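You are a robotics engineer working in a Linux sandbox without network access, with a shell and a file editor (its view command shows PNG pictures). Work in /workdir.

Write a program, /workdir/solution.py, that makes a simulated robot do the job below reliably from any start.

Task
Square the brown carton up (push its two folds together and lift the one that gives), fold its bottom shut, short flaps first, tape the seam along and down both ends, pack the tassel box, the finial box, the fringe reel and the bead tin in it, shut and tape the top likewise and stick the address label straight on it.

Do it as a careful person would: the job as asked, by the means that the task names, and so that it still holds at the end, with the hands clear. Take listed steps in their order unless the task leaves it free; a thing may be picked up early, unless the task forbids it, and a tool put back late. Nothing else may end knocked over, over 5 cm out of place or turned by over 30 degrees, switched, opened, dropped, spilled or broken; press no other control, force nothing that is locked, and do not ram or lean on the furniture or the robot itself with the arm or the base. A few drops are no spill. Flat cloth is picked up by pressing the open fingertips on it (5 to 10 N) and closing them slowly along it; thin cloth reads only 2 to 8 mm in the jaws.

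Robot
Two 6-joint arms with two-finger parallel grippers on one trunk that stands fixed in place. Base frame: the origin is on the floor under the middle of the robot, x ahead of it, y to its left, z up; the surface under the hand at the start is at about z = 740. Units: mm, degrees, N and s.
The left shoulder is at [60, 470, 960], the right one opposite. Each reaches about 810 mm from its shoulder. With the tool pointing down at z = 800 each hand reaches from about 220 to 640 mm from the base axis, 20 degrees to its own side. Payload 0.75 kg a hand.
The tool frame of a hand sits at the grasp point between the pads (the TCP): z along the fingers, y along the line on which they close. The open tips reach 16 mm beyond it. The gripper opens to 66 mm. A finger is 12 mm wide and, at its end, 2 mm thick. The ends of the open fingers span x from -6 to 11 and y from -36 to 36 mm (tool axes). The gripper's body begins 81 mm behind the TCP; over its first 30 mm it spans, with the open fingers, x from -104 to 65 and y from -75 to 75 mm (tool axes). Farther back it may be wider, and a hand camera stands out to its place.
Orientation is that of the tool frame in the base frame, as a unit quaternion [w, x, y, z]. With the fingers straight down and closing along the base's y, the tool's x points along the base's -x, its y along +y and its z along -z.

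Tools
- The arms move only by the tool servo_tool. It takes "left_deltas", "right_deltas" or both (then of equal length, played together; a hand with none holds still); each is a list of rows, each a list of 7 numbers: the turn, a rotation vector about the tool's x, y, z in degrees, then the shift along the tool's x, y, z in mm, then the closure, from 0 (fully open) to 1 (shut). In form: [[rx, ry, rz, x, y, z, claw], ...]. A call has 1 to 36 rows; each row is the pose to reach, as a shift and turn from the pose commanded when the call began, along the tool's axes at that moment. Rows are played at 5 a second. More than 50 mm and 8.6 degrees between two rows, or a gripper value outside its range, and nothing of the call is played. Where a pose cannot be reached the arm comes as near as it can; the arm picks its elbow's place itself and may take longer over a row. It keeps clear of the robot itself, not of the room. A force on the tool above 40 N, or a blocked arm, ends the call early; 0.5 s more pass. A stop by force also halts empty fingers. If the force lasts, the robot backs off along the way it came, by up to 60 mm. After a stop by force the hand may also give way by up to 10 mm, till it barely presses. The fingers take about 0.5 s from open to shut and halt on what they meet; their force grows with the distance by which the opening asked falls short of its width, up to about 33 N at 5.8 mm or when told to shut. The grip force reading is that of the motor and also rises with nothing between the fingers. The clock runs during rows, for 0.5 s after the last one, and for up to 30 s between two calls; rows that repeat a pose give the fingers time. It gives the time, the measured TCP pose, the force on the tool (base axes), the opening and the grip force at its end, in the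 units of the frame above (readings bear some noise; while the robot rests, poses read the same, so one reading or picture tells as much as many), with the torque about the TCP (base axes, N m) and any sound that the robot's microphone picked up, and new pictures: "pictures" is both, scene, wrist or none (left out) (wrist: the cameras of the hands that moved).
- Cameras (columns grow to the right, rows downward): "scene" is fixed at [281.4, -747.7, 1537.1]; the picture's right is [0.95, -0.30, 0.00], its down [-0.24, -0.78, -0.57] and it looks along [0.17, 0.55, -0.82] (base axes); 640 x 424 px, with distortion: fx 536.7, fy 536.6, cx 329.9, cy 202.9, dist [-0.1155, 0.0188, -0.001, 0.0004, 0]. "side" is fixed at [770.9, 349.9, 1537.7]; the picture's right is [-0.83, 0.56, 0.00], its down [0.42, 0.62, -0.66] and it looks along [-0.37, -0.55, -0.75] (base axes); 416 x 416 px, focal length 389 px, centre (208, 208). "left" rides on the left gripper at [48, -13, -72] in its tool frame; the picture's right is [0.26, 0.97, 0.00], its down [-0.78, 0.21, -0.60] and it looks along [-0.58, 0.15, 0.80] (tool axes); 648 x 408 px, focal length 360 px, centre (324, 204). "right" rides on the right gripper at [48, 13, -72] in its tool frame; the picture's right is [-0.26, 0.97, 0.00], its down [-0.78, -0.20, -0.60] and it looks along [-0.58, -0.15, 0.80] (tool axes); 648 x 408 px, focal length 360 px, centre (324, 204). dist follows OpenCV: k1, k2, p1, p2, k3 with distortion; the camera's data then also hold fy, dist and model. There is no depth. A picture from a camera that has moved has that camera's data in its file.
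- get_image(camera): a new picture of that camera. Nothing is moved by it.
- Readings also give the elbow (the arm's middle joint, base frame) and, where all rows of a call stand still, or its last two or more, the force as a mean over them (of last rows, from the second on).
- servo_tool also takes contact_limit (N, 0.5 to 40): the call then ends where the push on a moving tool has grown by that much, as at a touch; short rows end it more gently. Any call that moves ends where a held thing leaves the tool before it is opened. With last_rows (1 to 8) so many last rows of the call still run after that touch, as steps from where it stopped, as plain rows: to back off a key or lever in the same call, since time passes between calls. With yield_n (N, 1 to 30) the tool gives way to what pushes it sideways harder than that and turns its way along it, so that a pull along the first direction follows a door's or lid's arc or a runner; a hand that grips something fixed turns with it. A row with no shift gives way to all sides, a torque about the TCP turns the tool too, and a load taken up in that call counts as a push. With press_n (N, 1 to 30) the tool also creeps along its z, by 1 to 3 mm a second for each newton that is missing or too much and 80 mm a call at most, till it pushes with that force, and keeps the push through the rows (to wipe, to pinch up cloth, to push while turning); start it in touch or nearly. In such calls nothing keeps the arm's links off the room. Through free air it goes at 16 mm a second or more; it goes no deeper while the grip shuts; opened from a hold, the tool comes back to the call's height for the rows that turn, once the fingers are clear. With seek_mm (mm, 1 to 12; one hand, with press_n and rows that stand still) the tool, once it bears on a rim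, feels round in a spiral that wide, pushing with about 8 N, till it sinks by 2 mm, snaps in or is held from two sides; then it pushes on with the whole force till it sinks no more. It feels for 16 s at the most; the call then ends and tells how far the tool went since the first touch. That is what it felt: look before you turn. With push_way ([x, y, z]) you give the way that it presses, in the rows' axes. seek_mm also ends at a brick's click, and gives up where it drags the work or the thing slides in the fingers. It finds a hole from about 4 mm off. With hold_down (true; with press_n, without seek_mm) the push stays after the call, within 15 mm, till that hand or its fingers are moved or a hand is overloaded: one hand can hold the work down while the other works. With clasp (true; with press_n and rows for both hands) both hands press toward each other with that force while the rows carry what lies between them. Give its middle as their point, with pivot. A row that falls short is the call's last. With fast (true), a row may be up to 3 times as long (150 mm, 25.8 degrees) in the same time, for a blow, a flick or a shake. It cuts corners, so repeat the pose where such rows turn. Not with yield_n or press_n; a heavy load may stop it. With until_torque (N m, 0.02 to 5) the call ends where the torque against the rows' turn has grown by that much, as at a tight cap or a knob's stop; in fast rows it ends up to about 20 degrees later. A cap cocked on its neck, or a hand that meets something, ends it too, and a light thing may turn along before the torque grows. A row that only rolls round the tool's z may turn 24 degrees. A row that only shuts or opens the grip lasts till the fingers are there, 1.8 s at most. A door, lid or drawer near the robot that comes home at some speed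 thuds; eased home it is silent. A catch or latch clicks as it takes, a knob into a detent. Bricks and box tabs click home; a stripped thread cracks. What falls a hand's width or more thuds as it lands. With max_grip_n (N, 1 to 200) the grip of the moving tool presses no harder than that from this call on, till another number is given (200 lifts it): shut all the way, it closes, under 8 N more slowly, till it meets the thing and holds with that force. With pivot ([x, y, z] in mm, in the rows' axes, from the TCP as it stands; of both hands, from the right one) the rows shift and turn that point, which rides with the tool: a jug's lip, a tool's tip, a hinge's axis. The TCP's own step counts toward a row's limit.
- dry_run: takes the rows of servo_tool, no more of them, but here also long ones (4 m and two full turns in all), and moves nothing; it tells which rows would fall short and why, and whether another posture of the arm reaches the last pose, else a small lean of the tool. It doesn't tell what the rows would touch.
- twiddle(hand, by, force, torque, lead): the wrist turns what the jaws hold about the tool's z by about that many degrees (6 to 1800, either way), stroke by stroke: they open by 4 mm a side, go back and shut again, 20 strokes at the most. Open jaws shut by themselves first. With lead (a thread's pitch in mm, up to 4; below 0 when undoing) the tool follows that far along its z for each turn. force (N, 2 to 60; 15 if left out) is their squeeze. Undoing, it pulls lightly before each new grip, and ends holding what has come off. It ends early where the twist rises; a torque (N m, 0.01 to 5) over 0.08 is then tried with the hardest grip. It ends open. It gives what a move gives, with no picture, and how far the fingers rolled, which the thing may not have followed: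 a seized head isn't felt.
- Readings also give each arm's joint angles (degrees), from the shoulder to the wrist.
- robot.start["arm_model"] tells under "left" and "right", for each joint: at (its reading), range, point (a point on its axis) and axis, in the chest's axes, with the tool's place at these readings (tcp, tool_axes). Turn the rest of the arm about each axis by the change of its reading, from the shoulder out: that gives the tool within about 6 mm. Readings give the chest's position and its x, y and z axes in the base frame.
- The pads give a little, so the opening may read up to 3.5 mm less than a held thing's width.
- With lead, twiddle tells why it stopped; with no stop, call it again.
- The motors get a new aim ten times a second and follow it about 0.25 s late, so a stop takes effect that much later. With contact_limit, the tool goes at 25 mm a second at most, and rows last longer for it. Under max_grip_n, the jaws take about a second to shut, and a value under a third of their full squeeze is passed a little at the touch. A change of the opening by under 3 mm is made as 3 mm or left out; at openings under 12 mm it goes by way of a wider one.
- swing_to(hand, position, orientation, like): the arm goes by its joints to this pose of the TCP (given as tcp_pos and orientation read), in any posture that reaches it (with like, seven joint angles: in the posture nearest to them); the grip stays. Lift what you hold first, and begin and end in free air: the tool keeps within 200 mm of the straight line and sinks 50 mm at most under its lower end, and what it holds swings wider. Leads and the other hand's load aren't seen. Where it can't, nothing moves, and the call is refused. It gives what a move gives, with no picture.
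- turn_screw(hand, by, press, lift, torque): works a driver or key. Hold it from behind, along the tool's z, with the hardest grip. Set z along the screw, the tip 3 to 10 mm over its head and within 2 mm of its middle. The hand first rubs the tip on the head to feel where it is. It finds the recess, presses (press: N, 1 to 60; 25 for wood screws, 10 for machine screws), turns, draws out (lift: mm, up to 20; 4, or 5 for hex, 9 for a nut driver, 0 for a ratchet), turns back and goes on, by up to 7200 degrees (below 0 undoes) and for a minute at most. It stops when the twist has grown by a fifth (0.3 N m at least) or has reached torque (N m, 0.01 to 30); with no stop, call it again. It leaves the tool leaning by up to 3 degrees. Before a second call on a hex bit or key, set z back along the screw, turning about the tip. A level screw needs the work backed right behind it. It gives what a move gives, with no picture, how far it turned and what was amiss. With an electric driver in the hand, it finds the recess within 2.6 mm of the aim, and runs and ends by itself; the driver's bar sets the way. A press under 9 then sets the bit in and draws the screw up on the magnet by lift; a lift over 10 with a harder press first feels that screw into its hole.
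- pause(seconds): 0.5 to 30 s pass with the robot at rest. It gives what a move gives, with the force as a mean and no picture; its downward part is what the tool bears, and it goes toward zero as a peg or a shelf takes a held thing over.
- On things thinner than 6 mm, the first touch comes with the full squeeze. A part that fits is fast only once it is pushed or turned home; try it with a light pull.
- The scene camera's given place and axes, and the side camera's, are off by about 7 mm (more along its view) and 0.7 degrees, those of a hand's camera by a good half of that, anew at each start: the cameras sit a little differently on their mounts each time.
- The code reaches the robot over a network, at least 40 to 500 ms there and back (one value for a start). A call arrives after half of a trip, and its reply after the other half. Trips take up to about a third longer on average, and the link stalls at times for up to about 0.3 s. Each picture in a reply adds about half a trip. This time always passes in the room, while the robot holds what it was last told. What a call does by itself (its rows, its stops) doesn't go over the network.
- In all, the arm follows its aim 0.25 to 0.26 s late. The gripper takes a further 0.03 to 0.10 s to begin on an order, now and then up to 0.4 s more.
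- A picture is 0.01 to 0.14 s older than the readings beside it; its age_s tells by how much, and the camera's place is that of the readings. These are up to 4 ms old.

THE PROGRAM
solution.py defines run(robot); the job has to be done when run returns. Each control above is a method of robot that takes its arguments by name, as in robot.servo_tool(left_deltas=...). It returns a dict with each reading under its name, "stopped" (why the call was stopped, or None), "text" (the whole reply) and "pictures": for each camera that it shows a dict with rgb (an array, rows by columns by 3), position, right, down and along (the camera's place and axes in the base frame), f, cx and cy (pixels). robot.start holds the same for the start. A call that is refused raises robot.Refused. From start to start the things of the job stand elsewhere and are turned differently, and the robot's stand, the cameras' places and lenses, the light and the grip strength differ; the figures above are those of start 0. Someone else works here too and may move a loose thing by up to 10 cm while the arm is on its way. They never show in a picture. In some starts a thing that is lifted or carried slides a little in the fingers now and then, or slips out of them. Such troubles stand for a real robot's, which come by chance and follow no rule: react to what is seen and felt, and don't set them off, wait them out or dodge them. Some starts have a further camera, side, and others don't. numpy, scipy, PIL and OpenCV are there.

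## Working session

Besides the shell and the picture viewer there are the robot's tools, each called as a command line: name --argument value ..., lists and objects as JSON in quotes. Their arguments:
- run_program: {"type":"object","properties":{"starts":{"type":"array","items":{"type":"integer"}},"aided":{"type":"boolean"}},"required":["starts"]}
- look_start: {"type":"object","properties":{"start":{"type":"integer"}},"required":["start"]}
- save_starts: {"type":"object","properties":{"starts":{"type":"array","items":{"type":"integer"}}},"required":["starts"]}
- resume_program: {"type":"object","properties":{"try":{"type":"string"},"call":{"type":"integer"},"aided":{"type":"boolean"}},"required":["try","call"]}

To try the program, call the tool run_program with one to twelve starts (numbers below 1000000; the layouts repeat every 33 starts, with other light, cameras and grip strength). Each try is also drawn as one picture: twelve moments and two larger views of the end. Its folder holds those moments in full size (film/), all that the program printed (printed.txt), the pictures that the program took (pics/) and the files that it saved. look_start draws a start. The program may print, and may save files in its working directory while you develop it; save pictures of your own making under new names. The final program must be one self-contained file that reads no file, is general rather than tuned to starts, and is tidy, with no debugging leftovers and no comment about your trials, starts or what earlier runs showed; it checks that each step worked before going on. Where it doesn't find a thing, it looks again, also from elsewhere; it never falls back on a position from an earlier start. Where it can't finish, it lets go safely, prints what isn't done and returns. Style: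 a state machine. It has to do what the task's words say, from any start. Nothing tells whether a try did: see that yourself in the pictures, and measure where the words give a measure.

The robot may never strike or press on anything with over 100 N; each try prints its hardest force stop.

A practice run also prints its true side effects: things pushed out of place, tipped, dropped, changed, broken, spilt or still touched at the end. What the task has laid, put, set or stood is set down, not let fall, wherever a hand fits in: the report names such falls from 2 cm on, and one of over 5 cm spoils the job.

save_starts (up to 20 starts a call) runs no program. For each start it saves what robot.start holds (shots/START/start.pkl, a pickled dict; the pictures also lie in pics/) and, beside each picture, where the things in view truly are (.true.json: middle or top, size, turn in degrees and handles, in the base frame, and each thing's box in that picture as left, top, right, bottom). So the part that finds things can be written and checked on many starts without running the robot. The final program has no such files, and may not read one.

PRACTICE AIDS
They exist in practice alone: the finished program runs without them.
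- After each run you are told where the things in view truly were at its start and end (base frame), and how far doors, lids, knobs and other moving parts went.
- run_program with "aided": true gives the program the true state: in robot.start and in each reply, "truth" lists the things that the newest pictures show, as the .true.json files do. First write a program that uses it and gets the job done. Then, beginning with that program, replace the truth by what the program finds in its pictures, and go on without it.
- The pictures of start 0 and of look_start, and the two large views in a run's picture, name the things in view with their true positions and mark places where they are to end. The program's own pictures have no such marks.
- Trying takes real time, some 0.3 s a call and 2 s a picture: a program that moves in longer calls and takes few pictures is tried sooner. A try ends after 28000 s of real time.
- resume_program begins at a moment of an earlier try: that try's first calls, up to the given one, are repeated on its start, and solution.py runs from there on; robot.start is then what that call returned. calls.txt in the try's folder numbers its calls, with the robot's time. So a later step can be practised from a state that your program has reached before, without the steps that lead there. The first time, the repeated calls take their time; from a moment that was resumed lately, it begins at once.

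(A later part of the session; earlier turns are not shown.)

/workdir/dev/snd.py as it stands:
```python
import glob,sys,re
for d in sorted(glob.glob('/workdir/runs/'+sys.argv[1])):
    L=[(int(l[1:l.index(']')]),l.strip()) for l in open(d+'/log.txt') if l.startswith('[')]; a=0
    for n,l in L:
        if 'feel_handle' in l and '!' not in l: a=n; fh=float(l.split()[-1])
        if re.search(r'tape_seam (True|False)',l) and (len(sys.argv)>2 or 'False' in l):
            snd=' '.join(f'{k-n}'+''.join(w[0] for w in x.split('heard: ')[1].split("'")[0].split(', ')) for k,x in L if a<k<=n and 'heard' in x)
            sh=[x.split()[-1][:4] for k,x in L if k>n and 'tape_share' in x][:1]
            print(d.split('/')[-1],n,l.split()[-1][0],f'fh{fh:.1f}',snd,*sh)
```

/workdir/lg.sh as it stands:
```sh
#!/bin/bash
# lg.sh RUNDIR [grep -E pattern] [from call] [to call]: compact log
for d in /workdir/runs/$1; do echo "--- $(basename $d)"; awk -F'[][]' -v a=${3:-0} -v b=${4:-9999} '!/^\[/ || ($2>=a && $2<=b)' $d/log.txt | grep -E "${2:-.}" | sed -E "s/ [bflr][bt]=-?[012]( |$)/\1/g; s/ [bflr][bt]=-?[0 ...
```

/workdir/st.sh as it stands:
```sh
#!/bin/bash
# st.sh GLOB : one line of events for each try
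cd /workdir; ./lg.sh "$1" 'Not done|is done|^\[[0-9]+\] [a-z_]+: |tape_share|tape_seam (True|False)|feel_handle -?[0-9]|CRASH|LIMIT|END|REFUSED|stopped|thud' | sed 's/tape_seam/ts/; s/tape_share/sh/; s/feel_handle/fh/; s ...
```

run_program --starts '[85,97,98,99,100,101,102,103,104,105,106,107]'

```text
start 85: the program ran to its end; ended at 1229 s after 532 calls; force stops 0; side effects: none; picture: runs/084_start85/film.png
truly, at the start (base frame, mm): brown carton middle [414.0, -144.0, 742.0], turned -70.0 degrees; tassel box middle [308.0, 151.0, 755.0], turned 73.0 degrees; brown carton inside top [372.0, -159.0, 828.0], turned -70.0 degrees; finial box middle [297.0, 273.0, 757.0], turned 95.0 degrees; fringe reel middle [405.0, 111.0, 759.0], turned 97.0 degrees; bead tin middle [457.0, 207.0, 757.0], turned -106.0 degrees; address label middle [568.0, 132.0, 815.0], turned -108.0 degrees; brown carton left bottom flap middle [318.0, -141.0, 749.0], turned to 0.0 degrees (shut 90.0, open 0.0); brown carton left wall middle [402.0, -111.0, 749.0], turned to 2.0 degrees (shut 90.0, open 0.0); brown carton front bottom flap middle [326.0, -176.0, 742.0], turned to 0.0 degrees (shut 90.0, open 0.0); brown carton left top flap middle [487.0, -80.0, 749.0], turned to 0.0 degrees (shut 90.0, open 0.0); brown carton front top flap middle [503.0, -112.0, 742.0], turned to 0.0 degrees (shut 90.0, open 0.0); brown carton back bottom flap middle [384.0, -335.0, 752.0], turned to 0.0 degrees (shut 90.0, open 0.0); brown carton back wall middle [472.0, -303.0, 752.0], turned to 178.0 degrees (shut 90.0, open 0.0); brown carton right bottom flap middle [400.0, -367.0, 745.0], turned to -0.0 degrees (shut 90.0, open 0.0); brown carton right wall middle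 [485.0, -336.0, 745.0], turned to 2.0 degrees (shut 90.0, open 0.0)
truly, at the end (base frame, mm): brown carton middle [449.0, -105.0, 792.0], turned -42.0 degrees; tassel box middle [414.0, -140.0, 762.0], turned 137.0 degrees; brown carton inside top [391.0, -169.0, 748.0], turned -42.0 degrees; finial box middle [363.0, -195.0, 764.0], turned 136.0 degrees; fringe reel middle [420.0, -126.0, 796.0], turned -117.0 degrees; bead tin middle [367.0, -191.0, 799.0], turned -119.0 degrees; address label middle [406.0, -131.0, 845.0], turned -133.0 degrees; red tape gun middle [444.0, -531.0, 769.0], turned 5.0 degrees; brown carton right top flap middle [448.0, -220.0, 839.0], turned to 90.5 degrees (shut 90.0, open 0.0); brown carton back top flap middle [359.0, -199.0, 843.0], turned to 90.3 degrees (shut 90.0, open 0.0); brown carton back wall middle [329.0, -230.0, 792.0], turned to 88.9 degrees (shut 90.0, open 0.0); brown carton right wall middle [479.0, -250.0, 792.0], turned to 91.1 degrees (shut 90.0, open 0.0); brown carton front top flap middle [420.0, -136.0, 843.0], turned to 90.3 degrees (shut 90.0, open 0.0); label feeder middle [593.0, 124.0, 777.0], turned -108.0 degrees; brown carton right bottom flap middle [448.0, -220.0, 745.0], turned to 89.7 degrees (shut 90.0, open 0.0); brown carton left top flap middle [331.0, -115.0, 838.0], turned to 91.4 degrees (shut 90.0, open 0.0)
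truly, parts that move: brown carton left bottom flap turns from 90 (shut) to 0 (open) degrees: 0 at the start, 0 to 167.1 on the way, 89.7 at the end; brown carton left wall turns from 90 (shut) to 0 (open) degrees: 2 at the start, 2 to 135 on the way, 91.1 at the end; brown carton front bottom flap turns from 90 (shut) to 0 (open) degrees: 0 at the start, -0.7 to 90.3 on the way, 90 at the end; brown carton left top flap turns from 90 (shut) to 0 (open) degrees: 0 at the start, 0 to 167.3 on the way, 91.4 at the end; brown carton front top flap turns from 90 (shut) to 0 (open) degrees: 0 at the start, 0 to 90.3 on the way, 90.3 at the end; brown carton back bottom flap turns from 90 (shut) to 0 (open) degrees: 0 at the start, -0.6 to 90.3 on the way, 90 at the end; brown carton back wall turns from 90 (shut) to 0 (open) degrees: 178 at the start, 45 to 178 on the way, 88.9 at the end; brown carton right bottom flap turns from 90 (shut) to 0 (open) degrees: -0 at the start, -0 to 158.4 on the way, 89.7 at the end

start 97: the program ran to its end; ended at 942 s after 387 calls; force stops 0; side effects: none; picture: runs/084_start97/film.png
truly, at the start (base frame, mm): brown carton middle [428.0, -144.0, 742.0], turned -85.0 degrees; tassel box middle [311.0, 47.0, 755.0], turned -23.0 degrees; brown carton inside top [383.0, -148.0, 828.0], turned -85.0 degrees; finial box middle [301.0, 194.0, 757.0], turned -118.0 degrees; fringe reel middle [439.0, 64.0, 759.0], turned -104.0 degrees; bead tin middle [424.0, 171.0, 757.0], turned 61.0 degrees; address label middle [544.0, 152.0, 815.0], turned -117.0 degrees; brown carton left wall middle [425.0, -109.0, 749.0], turned to 2.0 degrees (shut 90.0, open 0.0); brown carton left bottom flap middle [335.0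, -117.0, 749.0], turned to 0.0 degrees (shut 90.0, open 0.0); brown carton front bottom flap middle [334.0, -152.0, 742.0], turned to 0.0 degrees (shut 90.0, open 0.0); brown carton left top flap middle [514.0, -101.0, 749.0], turned to 0.0 degrees (shut 90.0, open 0.0); brown carton front top flap middle [521.0, -136.0, 742.0], turned to 0.0 degrees (shut 90.0, open 0.0); brown carton back wall middle [442.0, -313.0, 752.0], turned to 178.0 degrees (shut 90.0, open 0.0); brown carton back bottom flap middle [349.0, -321.0, 752.0], turned to 0.0 degrees (shut 90.0, open 0.0); brown carton right bottom flap middle [356.0, -356.0, 745.0], turned to -0.0 degrees (shut 90.0, open 0.0); brown carton right wall middle [445.0, -349.0, 745.0], turned to 2.0 degrees (shut 90.0, open 0.0)
truly, at the end (base frame, mm): brown carton middle [450.0, -104.0, 792.0], turned -46.0 degrees; tassel box middle [419.0, -137.0, 762.0], turned -48.0 degrees; brown carton inside top [388.0, -164.0, 748.0], turned -46.0 degrees; finial box middle [359.0, -191.0, 763.0], turned -46.0 degrees; fringe reel middle [419.0, -134.0, 796.0], turned -103.0 degrees; bead tin middle [358.0, -191.0, 797.0], turned 61.0 degrees; address label middle [406.0, -129.0, 845.0], turned -136.0 degrees; brown carton right top flap middle [442.0, -219.0, 839.0], turned to 90.0 degrees (shut 90.0, open 0.0); brown carton back top flap middle [353.0, -192.0, 843.0], turned to 90.3 degrees (shut 90.0, open 0.0); brown carton back wall middle [322.0, -222.0, 792.0], turned to 88.7 degrees (shut 90.0, open 0.0); brown carton right wall middle [471.0, -250.0, 792.0], turned to 91.3 degrees (shut 90.0, open 0.0); red tape gun middle [516.0, -566.0, 769.0], turned 3.0 degrees; label feeder middle [567.0, 141.0, 777.0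], turned -117.0 degrees; brown carton front top flap middle [419.0, -134.0, 843.0], turned to 90.3 degrees (shut 90.0, open 0.0); brown carton right bottom flap middle [442.0, -219.0, 745.0], turned to 89.7 degrees (shut 90.0, open 0.0); brown carton left top flap middle [331.0, -107.0, 838.0], turned to 91.5 degrees (shut 90.0, open 0.0)
truly, parts that move: brown carton left wall turns from 90 (shut) to 0 (open) degrees: 2 at the start, 2 to 135 on the way, 91.3 at the end; brown carton left bottom flap turns from 90 (shut) to 0 (open) degrees: 0 at the start, 0 to 167.5 on the way, 89.7 at the end; brown carton front bottom flap turns from 90 (shut) to 0 (open) degrees: 0 at the start, 0 to 90.3 on the way, 90 at the end; brown carton left top flap turns from 90 (shut) to 0 (open) degrees: 0 at the start, 0 to 167.3 on the way, 91.5 at the end; brown carton front top flap turns from 90 (shut) to 0 (open) degrees: 0 at the start, 0 to 90.3 on the way, 90.3 at the end; brown carton back wall turns from 90 (shut) to 0 (open) degrees: 178 at the start, 45 to 178 on the way, 88.7 at the end; brown carton back bottom flap turns from 90 (shut) to 0 (open) degrees: 0 at the start, 0 to 90.3 on the way, 90 at the end; brown carton right bottom flap turns from 90 (shut) to 0 (open) degrees: -0 at the start, -0 to 159.2 on the way, 89.7 at the end

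start 98: the program ran to its end; ended at 847 s after 352 calls; force stops 0; side effects: none; picture: runs/084_start98/film.png
truly, at the start (base frame, mm): brown carton middle [469.0, -81.0, 742.0], turned -73.0 degrees; tassel box middle [358.0, 126.0, 755.0], turned -145.0 degrees; brown carton inside top [426.0, -93.0, 828.0], turned -73.0 degrees; finial box middle [412.0, 263.0, 757.0], turned 36.0 degrees; fringe reel middle [462.0, 103.0, 759.0], turned 85.0 degrees; bead tin middle [556.0, 188.0, 757.0], turned -138.0 degrees; address label middle [643.0, 112.0, 815.0], turned -89.0 degrees; brown carton left bottom flap middle [373.0, -73.0, 749.0], turned to 0.0 degrees (shut 90.0, open 0.0); brown carton front bottom flap middle [379.0, -107.0, 742.0], turned to 0.0 degrees (shut 90.0, open 0.0); brown carton left wall middle [459.0, -47.0, 749.0], turned to 2.0 degrees (shut 90.0, open 0.0); brown carton back bottom flap middle [427.0, -270.0, 752.0], turned to 0.0 degrees (shut 90.0, open 0.0); brown carton right bottom flap middle [441.0, -303.0, 745.0], turned to -0.0 degrees (shut 90.0, open 0.0); brown carton back wall middle [517.0, -244.0, 752.0], turned to 178.0 degrees (shut 90.0, open 0.0); brown carton left top flap middle [545.0, -21.0, 749.0], turned to 0.0 degrees (shut 90.0, open 0.0); label feeder middle [669.0, 112.0, 777.0], turned -89.0 degrees; brown carton front top flap middle [559.0, -54.0, 742.0], turned to 0.0 degrees (shut 90.0, open 0.0)
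truly, at the end (base frame, mm): brown carton middle [452.0, -99.0, 792.0], turned -43.0 degrees; tassel box middle [418.0, -138.0, 762.0], turned 136.0 degrees; brown carton inside top [393.0, -163.0, 748.0], turned -43.0 degrees; fringe reel middle [424.0, -128.0, 796.0], turned 91.0 degrees; bead tin middle [365.0, -187.0, 797.0], turned -150.0 degrees; address label middle [409.0, -127.0, 845.0], turned -133.0 degrees; red tape gun middle [489.0, -504.0, 769.0], turned -17.0 degrees; brown carton right top flap middle [451.0, -214.0, 839.0], turned to 90.1 degrees (shut 90.0, open 0.0); brown carton back top flap middle [361.0, -192.0, 843.0], turned to 90.3 degrees (shut 90.0, open 0.0); brown carton back wall middle [332.0, -224.0, 792.0], turned to 88.6 degrees (shut 90.0, open 0.0); brown carton right wall middle [482.0, -244.0, 792.0], turned to 91.4 degrees (shut 90.0, open 0.0); brown carton front top flap middle [423.0, -131.0, 843.0], turned to 90.3 degrees (shut 90.0, open 0.0); brown carton left top flap middle [333.0, -109.0, 838.0], turned to 91.8 degrees (shut 90.0, open 0.0); brown carton back bottom flap middle [361.0, -192.0, 742.0], turned to 90.0 degrees (shut 90.0, open 0.0)
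truly, parts that move: brown carton left bottom flap turns from 90 (shut) to 0 (open) degrees: 0 at the start, 0 to 167.9 on the way, 89.7 at the end; brown carton front bottom flap turns from 90 (shut) to 0 (open) degrees: 0 at the start, 0 to 90.3 on the way, 90 at the end; brown carton left wall turns from 90 (shut) to 0 (open) degrees: 2 at the start, 2 to 135 on the way, 91.4 at the end; brown carton back bottom flap turns from 90 (shut) to 0 (open) degrees: 0 at the start, 0 to 90.3 on the way, 90 at the end; brown carton right bottom flap turns from 90 (shut) to 0 (open) degrees: -0 at the start, -0 to 158.8 on the way, 89.7 at the end; brown carton back wall turns from 90 (shut) to 0 (open) degrees: 178 at the start, 45 to 178 on the way, 88.6 at the end; brown carton left top flap turns from 90 (shut) to 0 (open) degrees: 0 at the start, 0 to 168 on the way, 91.8 at the end; brown carton front top flap turns from 90 (shut) to 0 (open) degrees: 0 at the start, -0.1 to 90.3 on the way, 90.3 at the end

start 99: the program ran to its end; ended at 865 s after 365 calls; force stops 0; side effects: none; picture: runs/084_start99/film.png
truly, at the start (base frame, mm): brown carton middle [435.0, -215.0, 742.0], turned -90.0 degrees; tassel box middle [320.0, -10.0, 755.0], turned -2.0 degrees; brown carton inside top [390.0, -215.0, 828.0], turned -90.0 degrees; finial box middle [403.0, 46.0, 757.0], turned 93.0 degrees; fringe reel middle [416.0, -36.0, 759.0], turned -8.0 degrees; bead tin middle [416.0, 168.0, 757.0], turned 120.0 degrees; address label middle [540.0, 30.0, 815.0], turned -90.0 degrees; brown carton back bottom flap middle [341.0, -385.0, 752.0], turned to 0.0 degrees (shut 90.0, open 0.0); brown carton front bottom flap middle [341.0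, -215.0, 742.0], turned to 0.0 degrees (shut 90.0, open 0.0); brown carton back wall middle [435.0, -385.0, 752.0], turned to 178.0 degrees (shut 90.0, open 0.0); brown carton left bottom flap middle [345.0, -180.0, 749.0], turned to 0.0 degrees (shut 90.0, open 0.0); brown carton left wall middle [435.0, -180.0, 749.0], turned to 2.0 degrees (shut 90.0, open 0.0); brown carton back top flap middle [529.0, -385.0, 752.0], turned to 0.0 degrees (shut 90.0, open 0.0); label feeder middle [566.0, 30.0, 777.0], turned -90.0 degrees; brown carton front top flap middle [529.0, -215.0, 742.0], turned to 0.0 degrees (shut 90.0, open 0.0); brown carton left top flap middle [525.0, -180.0, 749.0], turned to 0.0 degrees (shut 90.0, open 0.0)
truly, at the end (base frame, mm): brown carton middle [451.0, -97.0, 792.0], turned -43.0 degrees; tassel box middle [421.0, -131.0, 762.0], turned -45.0 degrees; brown carton inside top [392.0, -161.0, 748.0], turned -43.0 degrees; finial box middle [365.0, -189.0, 763.0], turned 136.0 degrees; fringe reel middle [423.0, -130.0, 796.0], turned 5.0 degrees; bead tin middle [363.0, -189.0, 797.0], turned 123.0 degrees; address label middle [411.0, -124.0, 845.0], turned -132.0 degrees; brown carton right top flap middle [449.0, -212.0, 839.0], turned to 90.0 degrees (shut 90.0, open 0.0); brown carton back top flap middle [360.0, -190.0, 843.0], turned to 90.3 degrees (shut 90.0, open 0.0); brown carton back wall middle [330.0, -222.0, 792.0], turned to 88.7 degrees (shut 90.0, open 0.0); brown carton right wall middle [480.0, -242.0, 792.0], turned to 91.3 degrees (shut 90.0, open 0.0); red tape gun middle [462.0, -633.0, 769.0], turned 4.0 degrees; brown carton front top flap middle [422.0, -129.0, 843.0], turned to 90.3 degrees (shut 90.0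, open 0.0); brown carton left top flap middle [332.0, -107.0, 838.0], turned to 91.3 degrees (shut 90.0, open 0.0); brown carton back bottom flap middle [360.0, -190.0, 742.0], turned to 90.0 degrees (shut 90.0, open 0.0)
truly, parts that move: brown carton back bottom flap turns from 90 (shut) to 0 (open) degrees: 0 at the start, 0 to 90.3 on the way, 90 at the end; brown carton front bottom flap turns from 90 (shut) to 0 (open) degrees: 0 at the start, 0 to 90.3 on the way, 90 at the end; brown carton back wall turns from 90 (shut) to 0 (open) degrees: 178 at the start, 45 to 178 on the way, 88.7 at the end; brown carton left bottom flap turns from 90 (shut) to 0 (open) degrees: 0 at the start, 0 to 167.5 on the way, 89.7 at the end; brown carton left wall turns from 90 (shut) to 0 (open) degrees: 2 at the start, 2 to 135 on the way, 91.3 at the end; brown carton back top flap turns from 90 (shut) to 0 (open) degrees: 0 at the start, -4.2 to 90.3 on the way, 90.3 at the end; brown carton front top flap turns from 90 (shut) to 0 (open) degrees: 0 at the start, 0 to 90.3 on the way, 90.3 at the end; brown carton left top flap turns from 90 (shut) to 0 (open) degrees: 0 at the start, 0 to 167.4 on the way, 91.3 at the end

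start 100: the program ran to its end; ended at 885 s after 363 calls; force stops 0; side effects: none; picture: runs/084_start100/film.png
truly, at the start (base frame, mm): brown carton middle [485.0, -115.0, 742.0], turned -90.0 degrees; tassel box middle [329.0, 63.0, 755.0], turned 105.0 degrees; brown carton inside top [440.0, -115.0, 828.0], turned -90.0 degrees; finial box middle [423.0, 146.0, 757.0], turned -171.0 degrees; fringe reel middle [537.0, 74.0, 759.0], turned 151.0 degrees; bead tin middle [382.0, 258.0, 757.0], turned -120.0 degrees; address label middle [531.0, 193.0, 815.0], turned -78.0 degrees; brown carton left bottom flap middle [395.0, -80.0, 749.0], turned to 0.0 degrees (shut 90.0, open 0.0); brown carton front bottom flap middle [391.0, -115.0, 742.0], turned to 0.0 degrees (shut 90.0, open 0.0); brown carton left wall middle [485.0, -80.0, 749.0], turned to 2.0 degrees (shut 90.0, open 0.0); brown carton back bottom flap middle [391.0, -285.0, 752.0], turned to 0.0 degrees (shut 90.0, open 0.0); brown carton right bottom flap middle [395.0, -320.0, 745.0], turned to -0.0 degrees (shut 90.0, open 0.0); brown carton back wall middle [485.0, -285.0, 752.0], turned to 178.0 degrees (shut 90.0, open 0.0); brown carton left top flap middle [575.0, -80.0, 749.0], turned to 0.0 degrees (shut 90.0, open 0.0); brown carton front top flap middle [579.0, -115.0, 742.0], turned to 0.0 degrees (shut 90.0, open 0.0); brown carton right wall middle [485.0, -320.0, 745.0], turned to 2.0 degrees (shut 90.0, open 0.0)
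truly, at the end (base frame, mm): brown carton middle [443.0, -97.0, 792.0], turned -48.0 degrees; tassel box middle [412.0, -124.0, 762.0], turned 131.0 degrees; brown carton inside top [379.0, -155.0, 748.0], turned -48.0 degrees; finial box middle [348.0, -180.0, 763.0], turned 130.0 degrees; fringe reel middle [412.0, -121.0, 796.0], turned 72.0 degrees; bead tin middle [350.0, -177.0, 797.0], turned -107.0 degrees; address label middle [399.0, -118.0, 845.0], turned -138.0 degrees; brown carton right top flap middle [431.0, -211.0, 839.0], turned to 90.0 degrees (shut 90.0, open 0.0); brown carton back top flap middle [343.0, -181.0, 843.0], turned to 90.3 degrees (shut 90.0, open 0.0); label feeder middle [556.0, 198.0, 777.0], turned -78.0 degrees; brown carton right wall middle [459.0, -244.0, 792.0], turned to 91.5 degrees (shut 90.0, open 0.0); brown carton back wall middle [311.0, -210.0, 792.0], turned to 88.5 degrees (shut 90.0, open 0.0); red tape gun middle [564.0, -475.0, 769.0], turned 3.0 degrees; brown carton front top flap middle [411.0, -126.0, 843.0], turned to 90.3 degrees (shut 90.0, open 0.0); brown carton left top flap middle [324.0, -96.0, 838.0], turned to 91.5 degrees (shut 90.0, open 0.0); brown carton back bottom flap middle [343.0, -181.0, 742.0], turned to 90.0 degrees (shut 90.0, open 0.0)
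truly, parts that move: brown carton left bottom flap turns from 90 (shut) to 0 (open) degrees: 0 at the start, 0 to 167.3 on the way, 89.7 at the end; brown carton front bottom flap turns from 90 (shut) to 0 (open) degrees: 0 at the start, 0 to 90.3 on the way, 90 at the end; brown carton left wall turns from 90 (shut) to 0 (open) degrees: 2 at the start, 2 to 135 on the way, 91.5 at the end; brown carton back bottom flap turns from 90 (shut) to 0 (open) degrees: 0 at the start, 0 to 90.3 on the way, 90 at the end; brown carton right bottom flap turns from 90 (shut) to 0 (open) degrees: -0 at the start, -0 to 159.1 on the way, 89.7 at the end; brown carton back wall turns from 90 (shut) to 0 (open) degrees: 178 at the start, 45 to 178 on the way, 88.5 at the end; brown carton left top flap turns from 90 (shut) to 0 (open) degrees: 0 at the start, 0 to 167.5 on the way, 91.5 at the end; brown carton front top flap turns from 90 (shut) to 0 (open) degrees: 0 at the start, 0 to 90.3 on the way, 90.3 at the end

start 101: the program ran to its end; ended at 959 s after 370 calls; force stops 0; side effects: none; picture: runs/084_start101/film.png
truly, at the start (base frame, mm): brown carton middle [504.0, -187.0, 742.0], turned -100.0 degrees; tassel box middle [284.0, 7.0, 755.0], turned 96.0 degrees; brown carton inside top [460.0, -179.0, 828.0], turned -100.0 degrees; finial box middle [383.0, 15.0, 757.0], turned -130.0 degrees; fringe reel middle [376.0, 284.0, 759.0], turned -137.0 degrees; bead tin middle [343.0, 122.0, 757.0], turned 140.0 degrees; address label middle [510.0, 83.0, 815.0], turned -111.0 degrees; brown carton front bottom flap middle [412.0, -171.0, 742.0], turned to 0.0 degrees (shut 90.0, open 0.0); brown carton left bottom flap middle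 [422.0, -137.0, 749.0], turned to 0.0 degrees (shut 90.0, open 0.0); brown carton back bottom flap middle [382.0, -338.0, 752.0], turned to 0.0 degrees (shut 90.0, open 0.0); label feeder middle [534.0, 74.0, 777.0], turned -111.0 degrees; brown carton right bottom flap middle [380.0, -373.0, 745.0], turned to -0.0 degrees (shut 90.0, open 0.0); brown carton left wall middle [510.0, -152.0, 749.0], turned to 2.0 degrees (shut 90.0, open 0.0); brown carton back wall middle [475.0, -354.0, 752.0], turned to 178.0 degrees (shut 90.0, open 0.0); brown carton right wall middle [468.0, -389.0, 745.0], turned to 2.0 degrees (shut 90.0, open 0.0); brown carton left top flap middle [599.0, -168.0, 749.0], turned to 0.0 degrees (shut 90.0, open 0.0)
truly, at the end (base frame, mm): brown carton middle [452.0, -96.0, 792.0], turned -43.0 degrees; tassel box middle [420.0, -132.0, 762.0], turned 131.0 degrees; brown carton inside top [393.0, -160.0, 748.0], turned -43.0 degrees; finial box middle [366.0, -186.0, 763.0], turned 138.0 degrees; fringe reel middle [422.0, -125.0, 796.0], turned -117.0 degrees; bead tin middle [366.0, -187.0, 797.0], turned 146.0 degrees; address label middle [409.0, -123.0, 845.0], turned -133.0 degrees; brown carton right top flap middle [450.0, -210.0, 839.0], turned to 90.0 degrees (shut 90.0, open 0.0); brown carton back top flap middle [360.0, -188.0, 843.0], turned to 90.3 degrees (shut 90.0, open 0.0); brown carton back wall middle [331.0, -220.0, 792.0], turned to 88.3 degrees (shut 90.0, open 0.0); red tape gun middle [504.0, -571.0, 769.0], turned -20.0 degrees; brown carton right wall middle [481.0, -240.0, 792.0], turned to 91.7 degrees (shut 90.0, open 0.0); brown carton front top flap middle [423.0, -128.0, 843.0], turned to 90.3 degrees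 (shut 90.0, open 0.0); brown carton left top flap middle [332.0, -106.0, 838.0], turned to 92.0 degrees (shut 90.0, open 0.0); label feeder middle [534.0, 74.0, 777.0], turned -111.0 degrees; brown carton back bottom flap middle [360.0, -188.0, 742.0], turned to 90.0 degrees (shut 90.0, open 0.0)
truly, parts that move: brown carton front bottom flap turns from 90 (shut) to 0 (open) degrees: 0 at the start, 0 to 90.3 on the way, 90 at the end; brown carton left bottom flap turns from 90 (shut) to 0 (open) degrees: 0 at the start, 0 to 167.6 on the way, 89.7 at the end; brown carton back bottom flap turns from 90 (shut) to 0 (open) degrees: 0 at the start, 0 to 90.3 on the way, 90 at the end; brown carton right bottom flap turns from 90 (shut) to 0 (open) degrees: -0 at the start, -0 to 159.3 on the way, 89.7 at the end; brown carton left wall turns from 90 (shut) to 0 (open) degrees: 2 at the start, 2 to 135 on the way, 91.7 at the end; brown carton back wall turns from 90 (shut) to 0 (open) degrees: 178 at the start, 45 to 178 on the way, 88.3 at the end; brown carton right wall turns from 90 (shut) to 0 (open) degrees: 2 at the start, 2 to 135 on the way, 91.7 at the end; brown carton left top flap turns from 90 (shut) to 0 (open) degrees: 0 at the start, 0 to 167.3 on the way, 92 at the end

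start 102: the program ran to its end; ended at 827 s after 347 calls; force stops 0; side effects: none; picture: runs/084_start102/film.png
truly, at the start (base frame, mm): brown carton middle [386.0, -198.0, 742.0], turned -74.0 degrees; tassel box middle [387.0, 141.0, 755.0], turned 95.0 degrees; brown carton inside top [343.0, -211.0, 828.0], turned -74.0 degrees; finial box middle [305.0, 8.0, 757.0], turned -101.0 degrees; fringe reel middle [281.0, 139.0, 759.0], turned 21.0 degrees; bead tin middle [426.0, 31.0, 757.0], turned 106.0 degrees; address label middle [524.0, 100.0, 815.0], turned -82.0 degrees; brown carton left wall middle [376.0, -164.0, 749.0], turned to 2.0 degrees (shut 90.0, open 0.0); label feeder middle [550.0, 103.0, 777.0], turned -82.0 degrees; brown carton left bottom flap middle [290.0, -190.0, 749.0], turned to 0.0 degrees (shut 90.0, open 0.0); brown carton front bottom flap middle [296.0, -224.0, 742.0], turned to 0.0 degrees (shut 90.0, open 0.0); brown carton left top flap middle [462.0, -139.0, 749.0], turned to 0.0 degrees (shut 90.0, open 0.0); brown carton front top flap middle [476.0, -172.0, 742.0], turned to 0.0 degrees (shut 90.0, open 0.0); brown carton back wall middle [434.0, -361.0, 752.0], turned to 178.0 degrees (shut 90.0, open 0.0); brown carton back bottom flap middle [344.0, -387.0, 752.0], turned to 0.0 degrees (shut 90.0, open 0.0); brown carton back top flap middle [524.0, -335.0, 752.0], turned to 0.0 degrees (shut 90.0, open 0.0)
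truly, at the end (base frame, mm): brown carton middle [454.0, -100.0, 792.0], turned -45.0 degrees; tassel box middle [421.0, -135.0, 762.0], turned 133.0 degrees; brown carton inside top [392.0, -161.0, 748.0], turned -45.0 degrees; finial box middle [363.0, -187.0, 763.0], turned -46.0 degrees; fringe reel middle [427.0, -130.0, 796.0], turned 59.0 degrees; bead tin middle [363.0, -184.0, 797.0], turned 89.0 degrees; address label middle [415.0, -121.0, 845.0], turned -135.0 degrees; brown carton right top flap middle [447.0, -214.0, 839.0], turned to 90.0 degrees (shut 90.0, open 0.0); brown carton back top flap middle [358.0, -188.0, 843.0], turned to 90.3 degrees (shut 90.0, open 0.0); brown carton back wall middle [327.0, -219.0, 792.0], turned to 88.6 degrees (shut 90.0, open 0.0); brown carton right wall middle [476.0, -246.0, 792.0], turned to 91.4 degrees (shut 90.0, open 0.0); red tape gun middle [494.0, -643.0, 769.0], turned -4.0 degrees; label feeder middle [550.0, 103.0, 777.0], turned -82.0 degrees; brown carton front top flap middle [423.0, -130.0, 843.0], turned to 90.3 degrees (shut 90.0, open 0.0); brown carton left top flap middle [334.0, -104.0, 838.0], turned to 91.3 degrees (shut 90.0, open 0.0); brown carton back bottom flap middle [358.0, -188.0, 742.0], turned to 90.0 degrees (shut 90.0, open 0.0)
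truly, parts that move: brown carton left wall turns from 90 (shut) to 0 (open) degrees: 2 at the start, 2 to 135 on the way, 91.4 at the end; brown carton left bottom flap turns from 90 (shut) to 0 (open) degrees: 0 at the start, 0 to 167.2 on the way, 89.7 at the end; brown carton front bottom flap turns from 90 (shut) to 0 (open) degrees: 0 at the start, 0 to 90.3 on the way, 90 at the end; brown carton left top flap turns from 90 (shut) to 0 (open) degrees: 0 at the start, 0 to 167.4 on the way, 91.3 at the end; brown carton front top flap turns from 90 (shut) to 0 (open) degrees: 0 at the start, 0 to 90.3 on the way, 90.3 at the end; brown carton back wall turns from 90 (shut) to 0 (open) degrees: 178 at the start, 45 to 178 on the way, 88.6 at the end; brown carton back bottom flap turns from 90 (shut) to 0 (open) degrees: 0 at the start, 0 to 90.3 on the way, 90 at the end; brown carton back top flap turns from 90 (shut) to 0 (open) degrees: 0 at the start, -3.6 to 90.3 on the way, 90.3 at the end

start 103: the program ran to its end; ended at 978 s after 374 calls; force stops 0; side effects: none; picture: runs/084_start103/film.png
truly, at the start (base frame, mm): brown carton middle [484.0, -269.0, 742.0], turned -79.0 degrees; tassel box middle [321.0, -124.0, 755.0], turned -1.0 degrees; brown carton inside top [440.0, -277.0, 828.0], turned -79.0 degrees; finial box middle [307.0, 62.0, 757.0], turned 97.0 degrees; fringe reel middle [505.0, 170.0, 759.0], turned -1.0 degrees; bead tin middle [411.0, 60.0, 757.0], turned 74.0 degrees; address label middle [515.0, 11.0, 815.0], turned -87.0 degrees; brown carton back bottom flap middle [422.0, -453.0, 752.0], turned to 0.0 degrees (shut 90.0, open 0.0); brown carton front bottom flap middle [391.0, -286.0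, 742.0], turned to 0.0 degrees (shut 90.0, open 0.0); brown carton left bottom flap middle [389.0, -251.0, 749.0], turned to 0.0 degrees (shut 90.0, open 0.0); label feeder middle [541.0, 13.0, 777.0], turned -87.0 degrees; brown carton back wall middle [515.0, -436.0, 752.0], turned to 178.0 degrees (shut 90.0, open 0.0); brown carton left wall middle [477.0, -235.0, 749.0], turned to 2.0 degrees (shut 90.0, open 0.0); brown carton right bottom flap middle [433.0, -487.0, 745.0], turned to -0.0 degrees (shut 90.0, open 0.0); brown carton right wall middle [521.0, -471.0, 745.0], turned to 2.0 degrees (shut 90.0, open 0.0); brown carton back top flap middle [607.0, -419.0, 752.0], turned to 0.0 degrees (shut 90.0, open 0.0)
truly, at the end (base frame, mm): brown carton middle [452.0, -140.0, 792.0], turned -49.0 degrees; tassel box middle [415.0, -171.0, 762.0], turned 130.0 degrees; brown carton inside top [386.0, -196.0, 748.0], turned -49.0 degrees; finial box middle [357.0, -218.0, 764.0], turned 129.0 degrees; fringe reel middle [420.0, -164.0, 796.0], turned -31.0 degrees; address label middle [412.0, -155.0, 845.0], turned -139.0 degrees; brown carton right top flap middle [437.0, -253.0, 839.0], turned to 90.0 degrees (shut 90.0, open 0.0); brown carton back top flap middle [350.0, -221.0, 843.0], turned to 90.3 degrees (shut 90.0, open 0.0); brown carton right wall middle [464.0, -287.0, 792.0], turned to 91.7 degrees (shut 90.0, open 0.0); brown carton back wall middle [317.0, -249.0, 792.0], turned to 88.3 degrees (shut 90.0, open 0.0); brown carton front top flap middle [419.0, -168.0, 843.0], turned to 90.3 degrees (shut 90.0, open 0.0); red tape gun middle [528.0, -671.0, 769.0], turned 24.0 degrees; brown carton left top flap middle [332.0, -135.0, 838.0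], turned to 91.7 degrees (shut 90.0, open 0.0); pale spindle middle [460.0, 754.0, 791.0], turned -90.0 degrees
truly, parts that move: brown carton back bottom flap turns from 90 (shut) to 0 (open) degrees: 0 at the start, 0 to 90.3 on the way, 90 at the end; brown carton front bottom flap turns from 90 (shut) to 0 (open) degrees: 0 at the start, 0 to 90.3 on the way, 90 at the end; brown carton left bottom flap turns from 90 (shut) to 0 (open) degrees: 0 at the start, 0 to 167.1 on the way, 89.7 at the end; brown carton back wall turns from 90 (shut) to 0 (open) degrees: 178 at the start, 45 to 178 on the way, 88.3 at the end; brown carton left wall turns from 90 (shut) to 0 (open) degrees: 2 at the start, 2 to 135 on the way, 91.7 at the end; brown carton right bottom flap turns from 90 (shut) to 0 (open) degrees: -0 at the start, -0 to 159.1 on the way, 89.7 at the end; brown carton right wall turns from 90 (shut) to 0 (open) degrees: 2 at the start, 2 to 135 on the way, 91.7 at the end; brown carton back top flap turns from 90 (shut) to 0 (open) degrees: 0 at the start, -3.4 to 90.3 on the way, 90.3 at the end

start 104: the program ran to its end; ended at 1134 s after 460 calls; force stops 0; side effects: none; picture: runs/084_start104/film.png
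truly, at the start (base frame, mm): brown carton middle [485.0, -165.0, 742.0], turned -90.0 degrees; tassel box middle [337.0, 8.0, 755.0], turned 41.0 degrees; brown carton inside top [440.0, -165.0, 828.0], turned -90.0 degrees; finial box middle [376.0, 153.0, 757.0], turned -154.0 degrees; fringe reel middle [458.0, 59.0, 759.0], turned 89.0 degrees; bead tin middle [528.0, 212.0, 757.0], turned 35.0 degrees; address label middle [590.0, 80.0, 815.0], turned -90.0 degrees; brown carton left bottom flap middle [395.0, -130.0, 749.0], turned to 0.0 degrees (shut 90.0, open 0.0); brown carton front bottom flap middle [391.0, -165.0, 742.0], turned to 0.0 degrees (shut 90.0, open 0.0); brown carton left wall middle [485.0, -130.0, 749.0], turned to 2.0 degrees (shut 90.0, open 0.0); brown carton back bottom flap middle [391.0, -335.0, 752.0], turned to 0.0 degrees (shut 90.0, open 0.0); label feeder middle [616.0, 80.0, 777.0], turned -90.0 degrees; brown carton right bottom flap middle [395.0, -370.0, 745.0], turned to -0.0 degrees (shut 90.0, open 0.0); brown carton back wall middle [485.0, -335.0, 752.0], turned to 178.0 degrees (shut 90.0, open 0.0); brown carton left top flap middle [575.0, -130.0, 749.0], turned to 0.0 degrees (shut 90.0, open 0.0); brown carton front top flap middle [579.0, -165.0, 742.0], turned to 0.0 degrees (shut 90.0, open 0.0)
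truly, at the end (base frame, mm): brown carton middle [455.0, -95.0, 792.0], turned -41.0 degrees; tassel box middle [422.0, -133.0, 762.0], turned 138.0 degrees; brown carton inside top [399.0, -160.0, 748.0], turned -41.0 degrees; finial box middle [372.0, -189.0, 763.0], turned -40.0 degrees; fringe reel middle [428.0, -124.0, 796.0], turned 126.0 degrees; bead tin middle [373.0, -186.0, 797.0], turned 24.0 degrees; address label middle [414.0, -124.0, 845.0], turned -131.0 degrees; brown carton right top flap middle [457.0, -210.0, 839.0], turned to 90.1 degrees (shut 90.0, open 0.0); brown carton back top flap middle [366.0, -190.0, 843.0], turned to 90.3 degrees (shut 90.0, open 0.0); brown carton back wall middle [338.0, -223.0, 792.0], turned to 88.4 degrees (shut 90.0, open 0.0); red tape gun middle [516.0, -584.0, 769.0], turned 5.0 degrees; brown carton right wall middle [489.0, -239.0, 792.0], turned to 91.6 degrees (shut 90.0, open 0.0); brown carton front top flap middle [427.0, -128.0, 843.0], turned to 90.3 degrees (shut 90.0, open 0.0); brown carton left top flap middle [336.0, -108.0, 838.0], turned to 92.0 degrees (shut 90.0, open 0.0); brown carton back bottom flap middle [366.0, -190.0, 742.0], turned to 90.0 degrees (shut 90.0, open 0.0)
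truly, parts that move: brown carton left bottom flap turns from 90 (shut) to 0 (open) degrees: 0 at the start, 0 to 167.2 on the way, 89.7 at the end; brown carton front bottom flap turns from 90 (shut) to 0 (open) degrees: 0 at the start, 0 to 90.3 on the way, 90 at the end; brown carton left wall turns from 90 (shut) to 0 (open) degrees: 2 at the start, 2 to 135 on the way, 91.6 at the end; brown carton back bottom flap turns from 90 (shut) to 0 (open) degrees: 0 at the start, 0 to 90.3 on the way, 90 at the end; brown carton right bottom flap turns from 90 (shut) to 0 (open) degrees: -0 at the start, -0 to 159.3 on the way, 89.7 at the end; brown carton back wall turns from 90 (shut) to 0 (open) degrees: 178 at the start, 45 to 178 on the way, 88.4 at the end; brown carton left top flap turns from 90 (shut) to 0 (open) degrees: 0 at the start, 0 to 167.5 on the way, 92 at the end; brown carton front top flap turns from 90 (shut) to 0 (open) degrees: 0 at the start, 0 to 90.3 on the way, 90.3 at the end

start 105: the program ran to its end; ended at 831 s after 338 calls; force stops 0; side effects: none; picture: runs/084_start105/film.png
truly, at the start (base frame, mm): brown carton middle [408.0, -126.0, 742.0], turned -73.0 degrees; tassel box middle [350.0, 69.0, 755.0], turned -109.0 degrees; brown carton inside top [366.0, -140.0, 828.0], turned -73.0 degrees; finial box middle [370.0, 190.0, 757.0], turned -118.0 degrees; fringe reel middle [504.0, 56.0, 759.0], turned 79.0 degrees; bead tin middle [479.0, 147.0, 757.0], turned 157.0 degrees; address label middle [617.0, 152.0, 815.0], turned -56.0 degrees; brown carton front bottom flap middle [319.0, -154.0, 742.0], turned to 0.0 degrees (shut 90.0, open 0.0); brown carton left bottom flap middle [312.0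, -120.0, 749.0], turned to 0.0 degrees (shut 90.0, open 0.0); brown carton left wall middle [398.0, -93.0, 749.0], turned to 2.0 degrees (shut 90.0, open 0.0); brown carton back bottom flap middle [369.0, -316.0, 752.0], turned to 0.0 degrees (shut 90.0, open 0.0); brown carton back wall middle [459.0, -289.0, 752.0], turned to 178.0 degrees (shut 90.0, open 0.0); brown carton left top flap middle [484.0, -66.0, 749.0], turned to 0.0 degrees (shut 90.0, open 0.0); brown carton front top flap middle [498.0, -99.0, 742.0], turned to 0.0 degrees (shut 90.0, open 0.0); brown carton back top flap middle [548.0, -261.0, 752.0], turned to 0.0 degrees (shut 90.0, open 0.0); label feeder middle [638.0, 167.0, 777.0], turned -56.0 degrees
truly, at the end (base frame, mm): brown carton middle [453.0, -91.0, 792.0], turned -42.0 degrees; tassel box middle [427.0, -124.0, 762.0], turned -48.0 degrees; brown carton inside top [395.0, -155.0, 748.0], turned -42.0 degrees; finial box middle [368.0, -183.0, 763.0], turned -44.0 degrees; fringe reel middle [426.0, -121.0, 796.0], turned 90.0 degrees; bead tin middle [365.0, -179.0, 797.0], turned 158.0 degrees; address label middle [410.0, -116.0, 845.0], turned -132.0 degrees; brown carton right top flap middle [453.0, -206.0, 839.0], turned to 90.0 degrees (shut 90.0, open 0.0); brown carton back top flap middle [362.0, -185.0, 843.0], turned to 90.3 degrees (shut 90.0, open 0.0); brown carton back wall middle [334.0, -217.0, 792.0], turned to 88.5 degrees (shut 90.0, open 0.0); brown carton right wall middle [484.0, -236.0, 792.0], turned to 91.5 degrees (shut 90.0, open 0.0); brown carton front top flap middle [424.0, -123.0, 843.0], turned to 90.3 degrees (shut 90.0, open 0.0); red tape gun middle [590.0, -559.0, 769.0], turned -21.0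 degrees; brown carton left top flap middle [334.0, -102.0, 838.0], turned to 91.7 degrees (shut 90.0, open 0.0); label feeder middle [638.0, 167.0, 777.0], turned -56.0 degrees; brown carton back bottom flap middle [362.0, -185.0, 742.0], turned to 90.0 degrees (shut 90.0, open 0.0)
truly, parts that move: brown carton front bottom flap turns from 90 (shut) to 0 (open) degrees: 0 at the start, 0 to 90.3 on the way, 90 at the end; brown carton left bottom flap turns from 90 (shut) to 0 (open) degrees: 0 at the start, 0 to 167.8 on the way, 89.7 at the end; brown carton left wall turns from 90 (shut) to 0 (open) degrees: 2 at the start, 2 to 135 on the way, 91.5 at the end; brown carton back bottom flap turns from 90 (shut) to 0 (open) degrees: 0 at the start, 0 to 90.3 on the way, 90 at the end; brown carton back wall turns from 90 (shut) to 0 (open) degrees: 178 at the start, 45 to 178 on the way, 88.5 at the end; brown carton left top flap turns from 90 (shut) to 0 (open) degrees: 0 at the start, 0 to 167.7 on the way, 91.7 at the end; brown carton front top flap turns from 90 (shut) to 0 (open) degrees: 0 at the start, 0 to 90.3 on the way, 90.3 at the end; brown carton back top flap turns from 90 (shut) to 0 (open) degrees: 0 at the start, -5.7 to 90.3 on the way, 90.3 at the end

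start 106: the program ran to its end; ended at 931 s after 358 calls; force stops 0; side effects: none; picture: runs/084_start106/film.png
truly, at the start (base frame, mm): brown carton middle [461.0, -154.0, 742.0], turned -98.0 degrees; tassel box middle [345.0, 42.0, 755.0], turned 170.0 degrees; brown carton inside top [416.0, -148.0, 828.0], turned -98.0 degrees; finial box middle [318.0, 248.0, 757.0], turned 74.0 degrees; fringe reel middle [439.0, 51.0, 759.0], turned 179.0 degrees; bead tin middle [434.0, 249.0, 757.0], turned -46.0 degrees; address label middle [546.0, 135.0, 815.0], turned -65.0 degrees; brown carton front bottom flap middle [368.0, -142.0, 742.0], turned to 0.0 degrees (shut 90.0, open 0.0); brown carton left bottom flap middle [376.0, -107.0, 749.0], turned to 0.0 degrees (shut 90.0, open 0.0); brown carton back bottom flap middle [345.0, -310.0, 752.0], turned to 0.0 degrees (shut 90.0, open 0.0); brown carton left wall middle [465.0, -119.0, 749.0], turned to 2.0 degrees (shut 90.0, open 0.0); brown carton back wall middle [438.0, -323.0, 752.0], turned to 178.0 degrees (shut 90.0, open 0.0); brown carton right bottom flap middle [344.0, -345.0, 745.0], turned to -0.0 degrees (shut 90.0, open 0.0); label feeder middle [570.0, 146.0, 777.0], turned -65.0 degrees; brown carton front top flap middle [554.0, -167.0, 742.0], turned to 0.0 degrees (shut 90.0, open 0.0); brown carton left top flap middle [555.0, -132.0, 749.0], turned to 0.0 degrees (shut 90.0, open 0.0)
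truly, at the end (base frame, mm): brown carton middle [445.0, -97.0, 792.0], turned -48.0 degrees; tassel box middle [405.0, -129.0, 762.0], turned 132.0 degrees; brown carton inside top [381.0, -155.0, 748.0], turned -48.0 degrees; finial box middle [351.0, -180.0, 764.0], turned 131.0 degrees; fringe reel middle [414.0, -124.0, 796.0], turned 161.0 degrees; bead tin middle [354.0, -177.0, 799.0], turned -65.0 degrees; address label middle [401.0, -118.0, 845.0], turned -139.0 degrees; brown carton right top flap middle [433.0, -211.0, 839.0], turned to 90.0 degrees (shut 90.0, open 0.0); brown carton back top flap middle [345.0, -181.0, 843.0], turned to 90.3 degrees (shut 90.0, open 0.0); red tape gun middle [489.0, -527.0, 769.0], turned -5.0 degrees; brown carton right wall middle [461.0, -244.0, 792.0], turned to 91.6 degrees (shut 90.0, open 0.0); brown carton back wall middle [313.0, -210.0, 792.0], turned to 88.4 degrees (shut 90.0, open 0.0); label feeder middle [570.0, 146.0, 777.0], turned -65.0 degrees; brown carton front top flap middle [413.0, -126.0, 843.0], turned to 90.3 degrees (shut 90.0, open 0.0); brown carton right bottom flap middle [433.0, -211.0, 745.0], turned to 89.7 degrees (shut 90.0, open 0.0); brown carton left top flap middle [326.0, -96.0, 838.0], turned to 91.8 degrees (shut 90.0, open 0.0)
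truly, parts that move: brown carton front bottom flap turns from 90 (shut) to 0 (open) degrees: 0 at the start, 0 to 90.3 on the way, 90 at the end; brown carton left bottom flap turns from 90 (shut) to 0 (open) degrees: 0 at the start, 0 to 167.4 on the way, 89.7 at the end; brown carton back bottom flap turns from 90 (shut) to 0 (open) degrees: 0 at the start, 0 to 90.3 on the way, 90 at the end; brown carton left wall turns from 90 (shut) to 0 (open) degrees: 2 at the start, 2 to 135 on the way, 91.6 at the end; brown carton back wall turns from 90 (shut) to 0 (open) degrees: 178 at the start, 45 to 178 on the way, 88.4 at the end; brown carton right bottom flap turns from 90 (shut) to 0 (open) degrees: -0 at the start, -0 to 158.9 on the way, 89.7 at the end; brown carton front top flap turns from 90 (shut) to 0 (open) degrees: 0 at the start, 0 to 90.3 on the way, 90.3 at the end; brown carton left top flap turns from 90 (shut) to 0 (open) degrees: 0 at the start, 0 to 167.4 on the way, 91.8 at the end

start 107: the program ran to its end; ended at 908 s after 351 calls; force stops 0; side effects: none; picture: runs/084_start107/film.png
truly, at the start (base frame, mm): brown carton middle [492.0, -162.0, 742.0], turned -101.0 degrees; tassel box middle [447.0, 123.0, 755.0], turned -85.0 degrees; brown carton inside top [448.0, -154.0, 828.0], turned -101.0 degrees; finial box middle [339.0, 137.0, 757.0], turned 140.0 degrees; fringe reel middle [474.0, 19.0, 759.0], turned -69.0 degrees; bead tin middle [457.0, 229.0, 757.0], turned 92.0 degrees; address label middle [590.0, 80.0, 815.0], turned -90.0 degrees; brown carton left bottom flap middle [411.0, -111.0, 749.0], turned to 0.0 degrees (shut 90.0, open 0.0); brown carton front bottom flap middle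 [400.0, -144.0, 742.0], turned to 0.0 degrees (shut 90.0, open 0.0); brown carton back bottom flap middle [367.0, -311.0, 752.0], turned to 0.0 degrees (shut 90.0, open 0.0); brown carton left wall middle [499.0, -128.0, 749.0], turned to 2.0 degrees (shut 90.0, open 0.0); label feeder middle [616.0, 80.0, 777.0], turned -90.0 degrees; brown carton right bottom flap middle [364.0, -346.0, 745.0], turned to -0.0 degrees (shut 90.0, open 0.0); brown carton back wall middle [459.0, -329.0, 752.0], turned to 178.0 degrees (shut 90.0, open 0.0); brown carton right wall middle [453.0, -364.0, 745.0], turned to 2.0 degrees (shut 90.0, open 0.0); brown carton left top flap middle [587.0, -145.0, 749.0], turned to 0.0 degrees (shut 90.0, open 0.0)
truly, at the end (base frame, mm): brown carton middle [447.0, -95.0, 792.0], turned -42.0 degrees; tassel box middle [416.0, -130.0, 762.0], turned -47.0 degrees; brown carton inside top [389.0, -159.0, 748.0], turned -42.0 degrees; finial box middle [364.0, -186.0, 763.0], turned 138.0 degrees; fringe reel middle [422.0, -121.0, 796.0], turned 6.0 degrees; bead tin middle [361.0, -183.0, 797.0], turned 79.0 degrees; address label middle [405.0, -120.0, 845.0], turned -133.0 degrees; brown carton right top flap middle [446.0, -209.0, 839.0], turned to 90.0 degrees (shut 90.0, open 0.0); brown carton back top flap middle [355.0, -187.0, 843.0], turned to 90.3 degrees (shut 90.0, open 0.0); brown carton back wall middle [326.0, -219.0, 792.0], turned to 88.3 degrees (shut 90.0, open 0.0); brown carton right wall middle [476.0, -239.0, 792.0], turned to 91.7 degrees (shut 90.0, open 0.0); red tape gun middle [514.0, -586.0, 769.0], turned 5.0 degrees; brown carton front top flap middle [418.0, -127.0, 843.0], turned to 90.3 degrees (shut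 90.0, open 0.0); brown carton left top flap middle [328.0, -105.0, 838.0], turned to 92.2 degrees (shut 90.0, open 0.0); brown carton back bottom flap middle [355.0, -187.0, 742.0], turned to 90.0 degrees (shut 90.0, open 0.0)
truly, parts that move: brown carton left bottom flap turns from 90 (shut) to 0 (open) degrees: 0 at the start, 0 to 167.4 on the way, 89.7 at the end; brown carton front bottom flap turns from 90 (shut) to 0 (open) degrees: 0 at the start, 0 to 90.3 on the way, 90 at the end; brown carton back bottom flap turns from 90 (shut) to 0 (open) degrees: 0 at the start, 0 to 90.3 on the way, 90 at the end; brown carton left wall turns from 90 (shut) to 0 (open) degrees: 2 at the start, 2 to 135 on the way, 91.7 at the end; brown carton right bottom flap turns from 90 (shut) to 0 (open) degrees: -0 at the start, -0 to 159.1 on the way, 89.7 at the end; brown carton back wall turns from 90 (shut) to 0 (open) degrees: 178 at the start, 45 to 178 on the way, 88.3 at the end; brown carton right wall turns from 90 (shut) to 0 (open) degrees: 2 at the start, 2 to 135 on the way, 91.7 at the end; brown carton left top flap turns from 90 (shut) to 0 (open) degrees: 0 at the start, 0 to 167.4 on the way, 92.2 at the end
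```

```bash
cd /workdir; ./st.sh '084_*'; python3 dev/snd.py '084_*' | cut -c1-250
```

```text
084_start100;151 fh -2.99;171 ts True;184 sh 1.0;200 sh 1.0;200 sh 0.06;304 fh -2.95;324 ts True;337 sh 1.0;357 The job is done.;363 END t=885;
084_start101;49 ! pick stopped in row 3 left hand: the held thing left the tool; ;49 make_room: the left hand has lost what it held;155 fh -3.07;175 ts True;187 sh 1.0;203 sh 1.0;203 sh 0.13;308 fh -3.28;328 ts True;340 sh 1.0;364 The job is done.;370 END t=959;
084_start102;134 fh -0.08;154 ts True;167 sh 1.0;183 sh 1.0;183 sh 0.10;285 fh -0.48;305 ts True;317 sh 1.0;341 The job is done.;347 END t=826;
084_start103;145 fh -3.99;165 ts True;177 sh 1.0;193 sh 1.0;193 sh 0.13;300 fh -4.80;320 ts True;332 sh 1.0;368 The job is done.;374 END t=978;
084_start104;29 make_room: the finial box is not between the fingers;170 fh -2.91;174 ! take_gun stopped in row 6 right hand: the held thing left the tool; ;174 tape: the right hand has lost what it held;196 fh -3.73;246 fh -3.36;266 ts True;279 sh 1.0;295 sh 1.0;295 sh 0.06;398 fh -3.16;418 ts True;430 sh 1.0;454 The job is done.;460 END t=1134;
084_start105;127 fh 0.90;147 ts True;159 sh 1.0;175 sh 1.0;175 sh 0.06;276 fh 1.10;296 ts True;308 sh 1.0;332 The job is done.;338 END t=831;
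084_start106;139 fh -2.30;159 ts True;172 sh 1.0;188 sh 1.0;188 sh 0.13;295 fh -2.36;315 ts True;328 sh 1.0;352 The job is done.;358 END t=930;
084_start107;138 fh -3.63;158 ts True;171 sh 1.0;187 sh 1.0;187 sh 0.10;289 fh -3.13;309 ts True;321 sh 1.0;345 The job is done.;351 END t=908;
084_start85;117 fh 4.92;137 ts False;150 sh 0.93;168 fh 5.09;188 ts False;191 ! return_gun stopped in row 11 right hand: the held thing left the tool; ;191 put_gun_back: the right hand has lost what it held;210 fh 5.20;216 ! return_gun heard: thud stopped in row 4 right hand: the held thing left the tool; ;216 put_gun_back: the right hand has lost what it held;233 fh 8.08;249 sh 0.93;266 fh 4.82;286 ts False;299 sh 1.0;317 sh 1.0;421 fh 5.13;441 ts False;453 sh 0.89;470 fh 4.75;490 ts True;502 sh 0.93;526 The job is done.;532 END t=1229;
084_start97;121 fh -1.86;141 ts False;154 sh 0.93;174 fh -1.89;194 ts True;207 sh 1.0;223 sh 1.0;223 sh 0.27;325 fh -1.18;345 ts True;357 sh 1.0;381 The job is done.;387 END t=942;
084_start98;137 fh -0.45;157 ts True;169 sh 1.0;185 sh 1.0;185 sh 0.20;290 fh -0.58;310 ts True;322 sh 1.0;346 The job is done.;352 END t=847;
084_start99;152 fh -0.14;172 ts True;185 sh 1.0;201 sh 1.0;201 sh 0.17;303 fh -0.04;323 ts True;335 sh 1.0;359 The job is done.;365 END t=865;
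084_start85 137 F fh4.9 -12r -11r -8rrrr -6rrr -4r 0s 0.93
084_start85 188 F fh5.1 -12r -11r -8rrr -6rrr -4r 0s 0.93
084_start85 286 F fh4.8 -13r -12r -11r -8rr -6srrr -4r -2r 0s 1.0
084_start85 441 F fh5.1 -13r -12sr -11r -10r -8rr -7r -6rrr 0s 0.89
084_start97 141 F fh-1.9 -10r -8rrrr -6rrr -4r -3r -2r 0s 0.93
```

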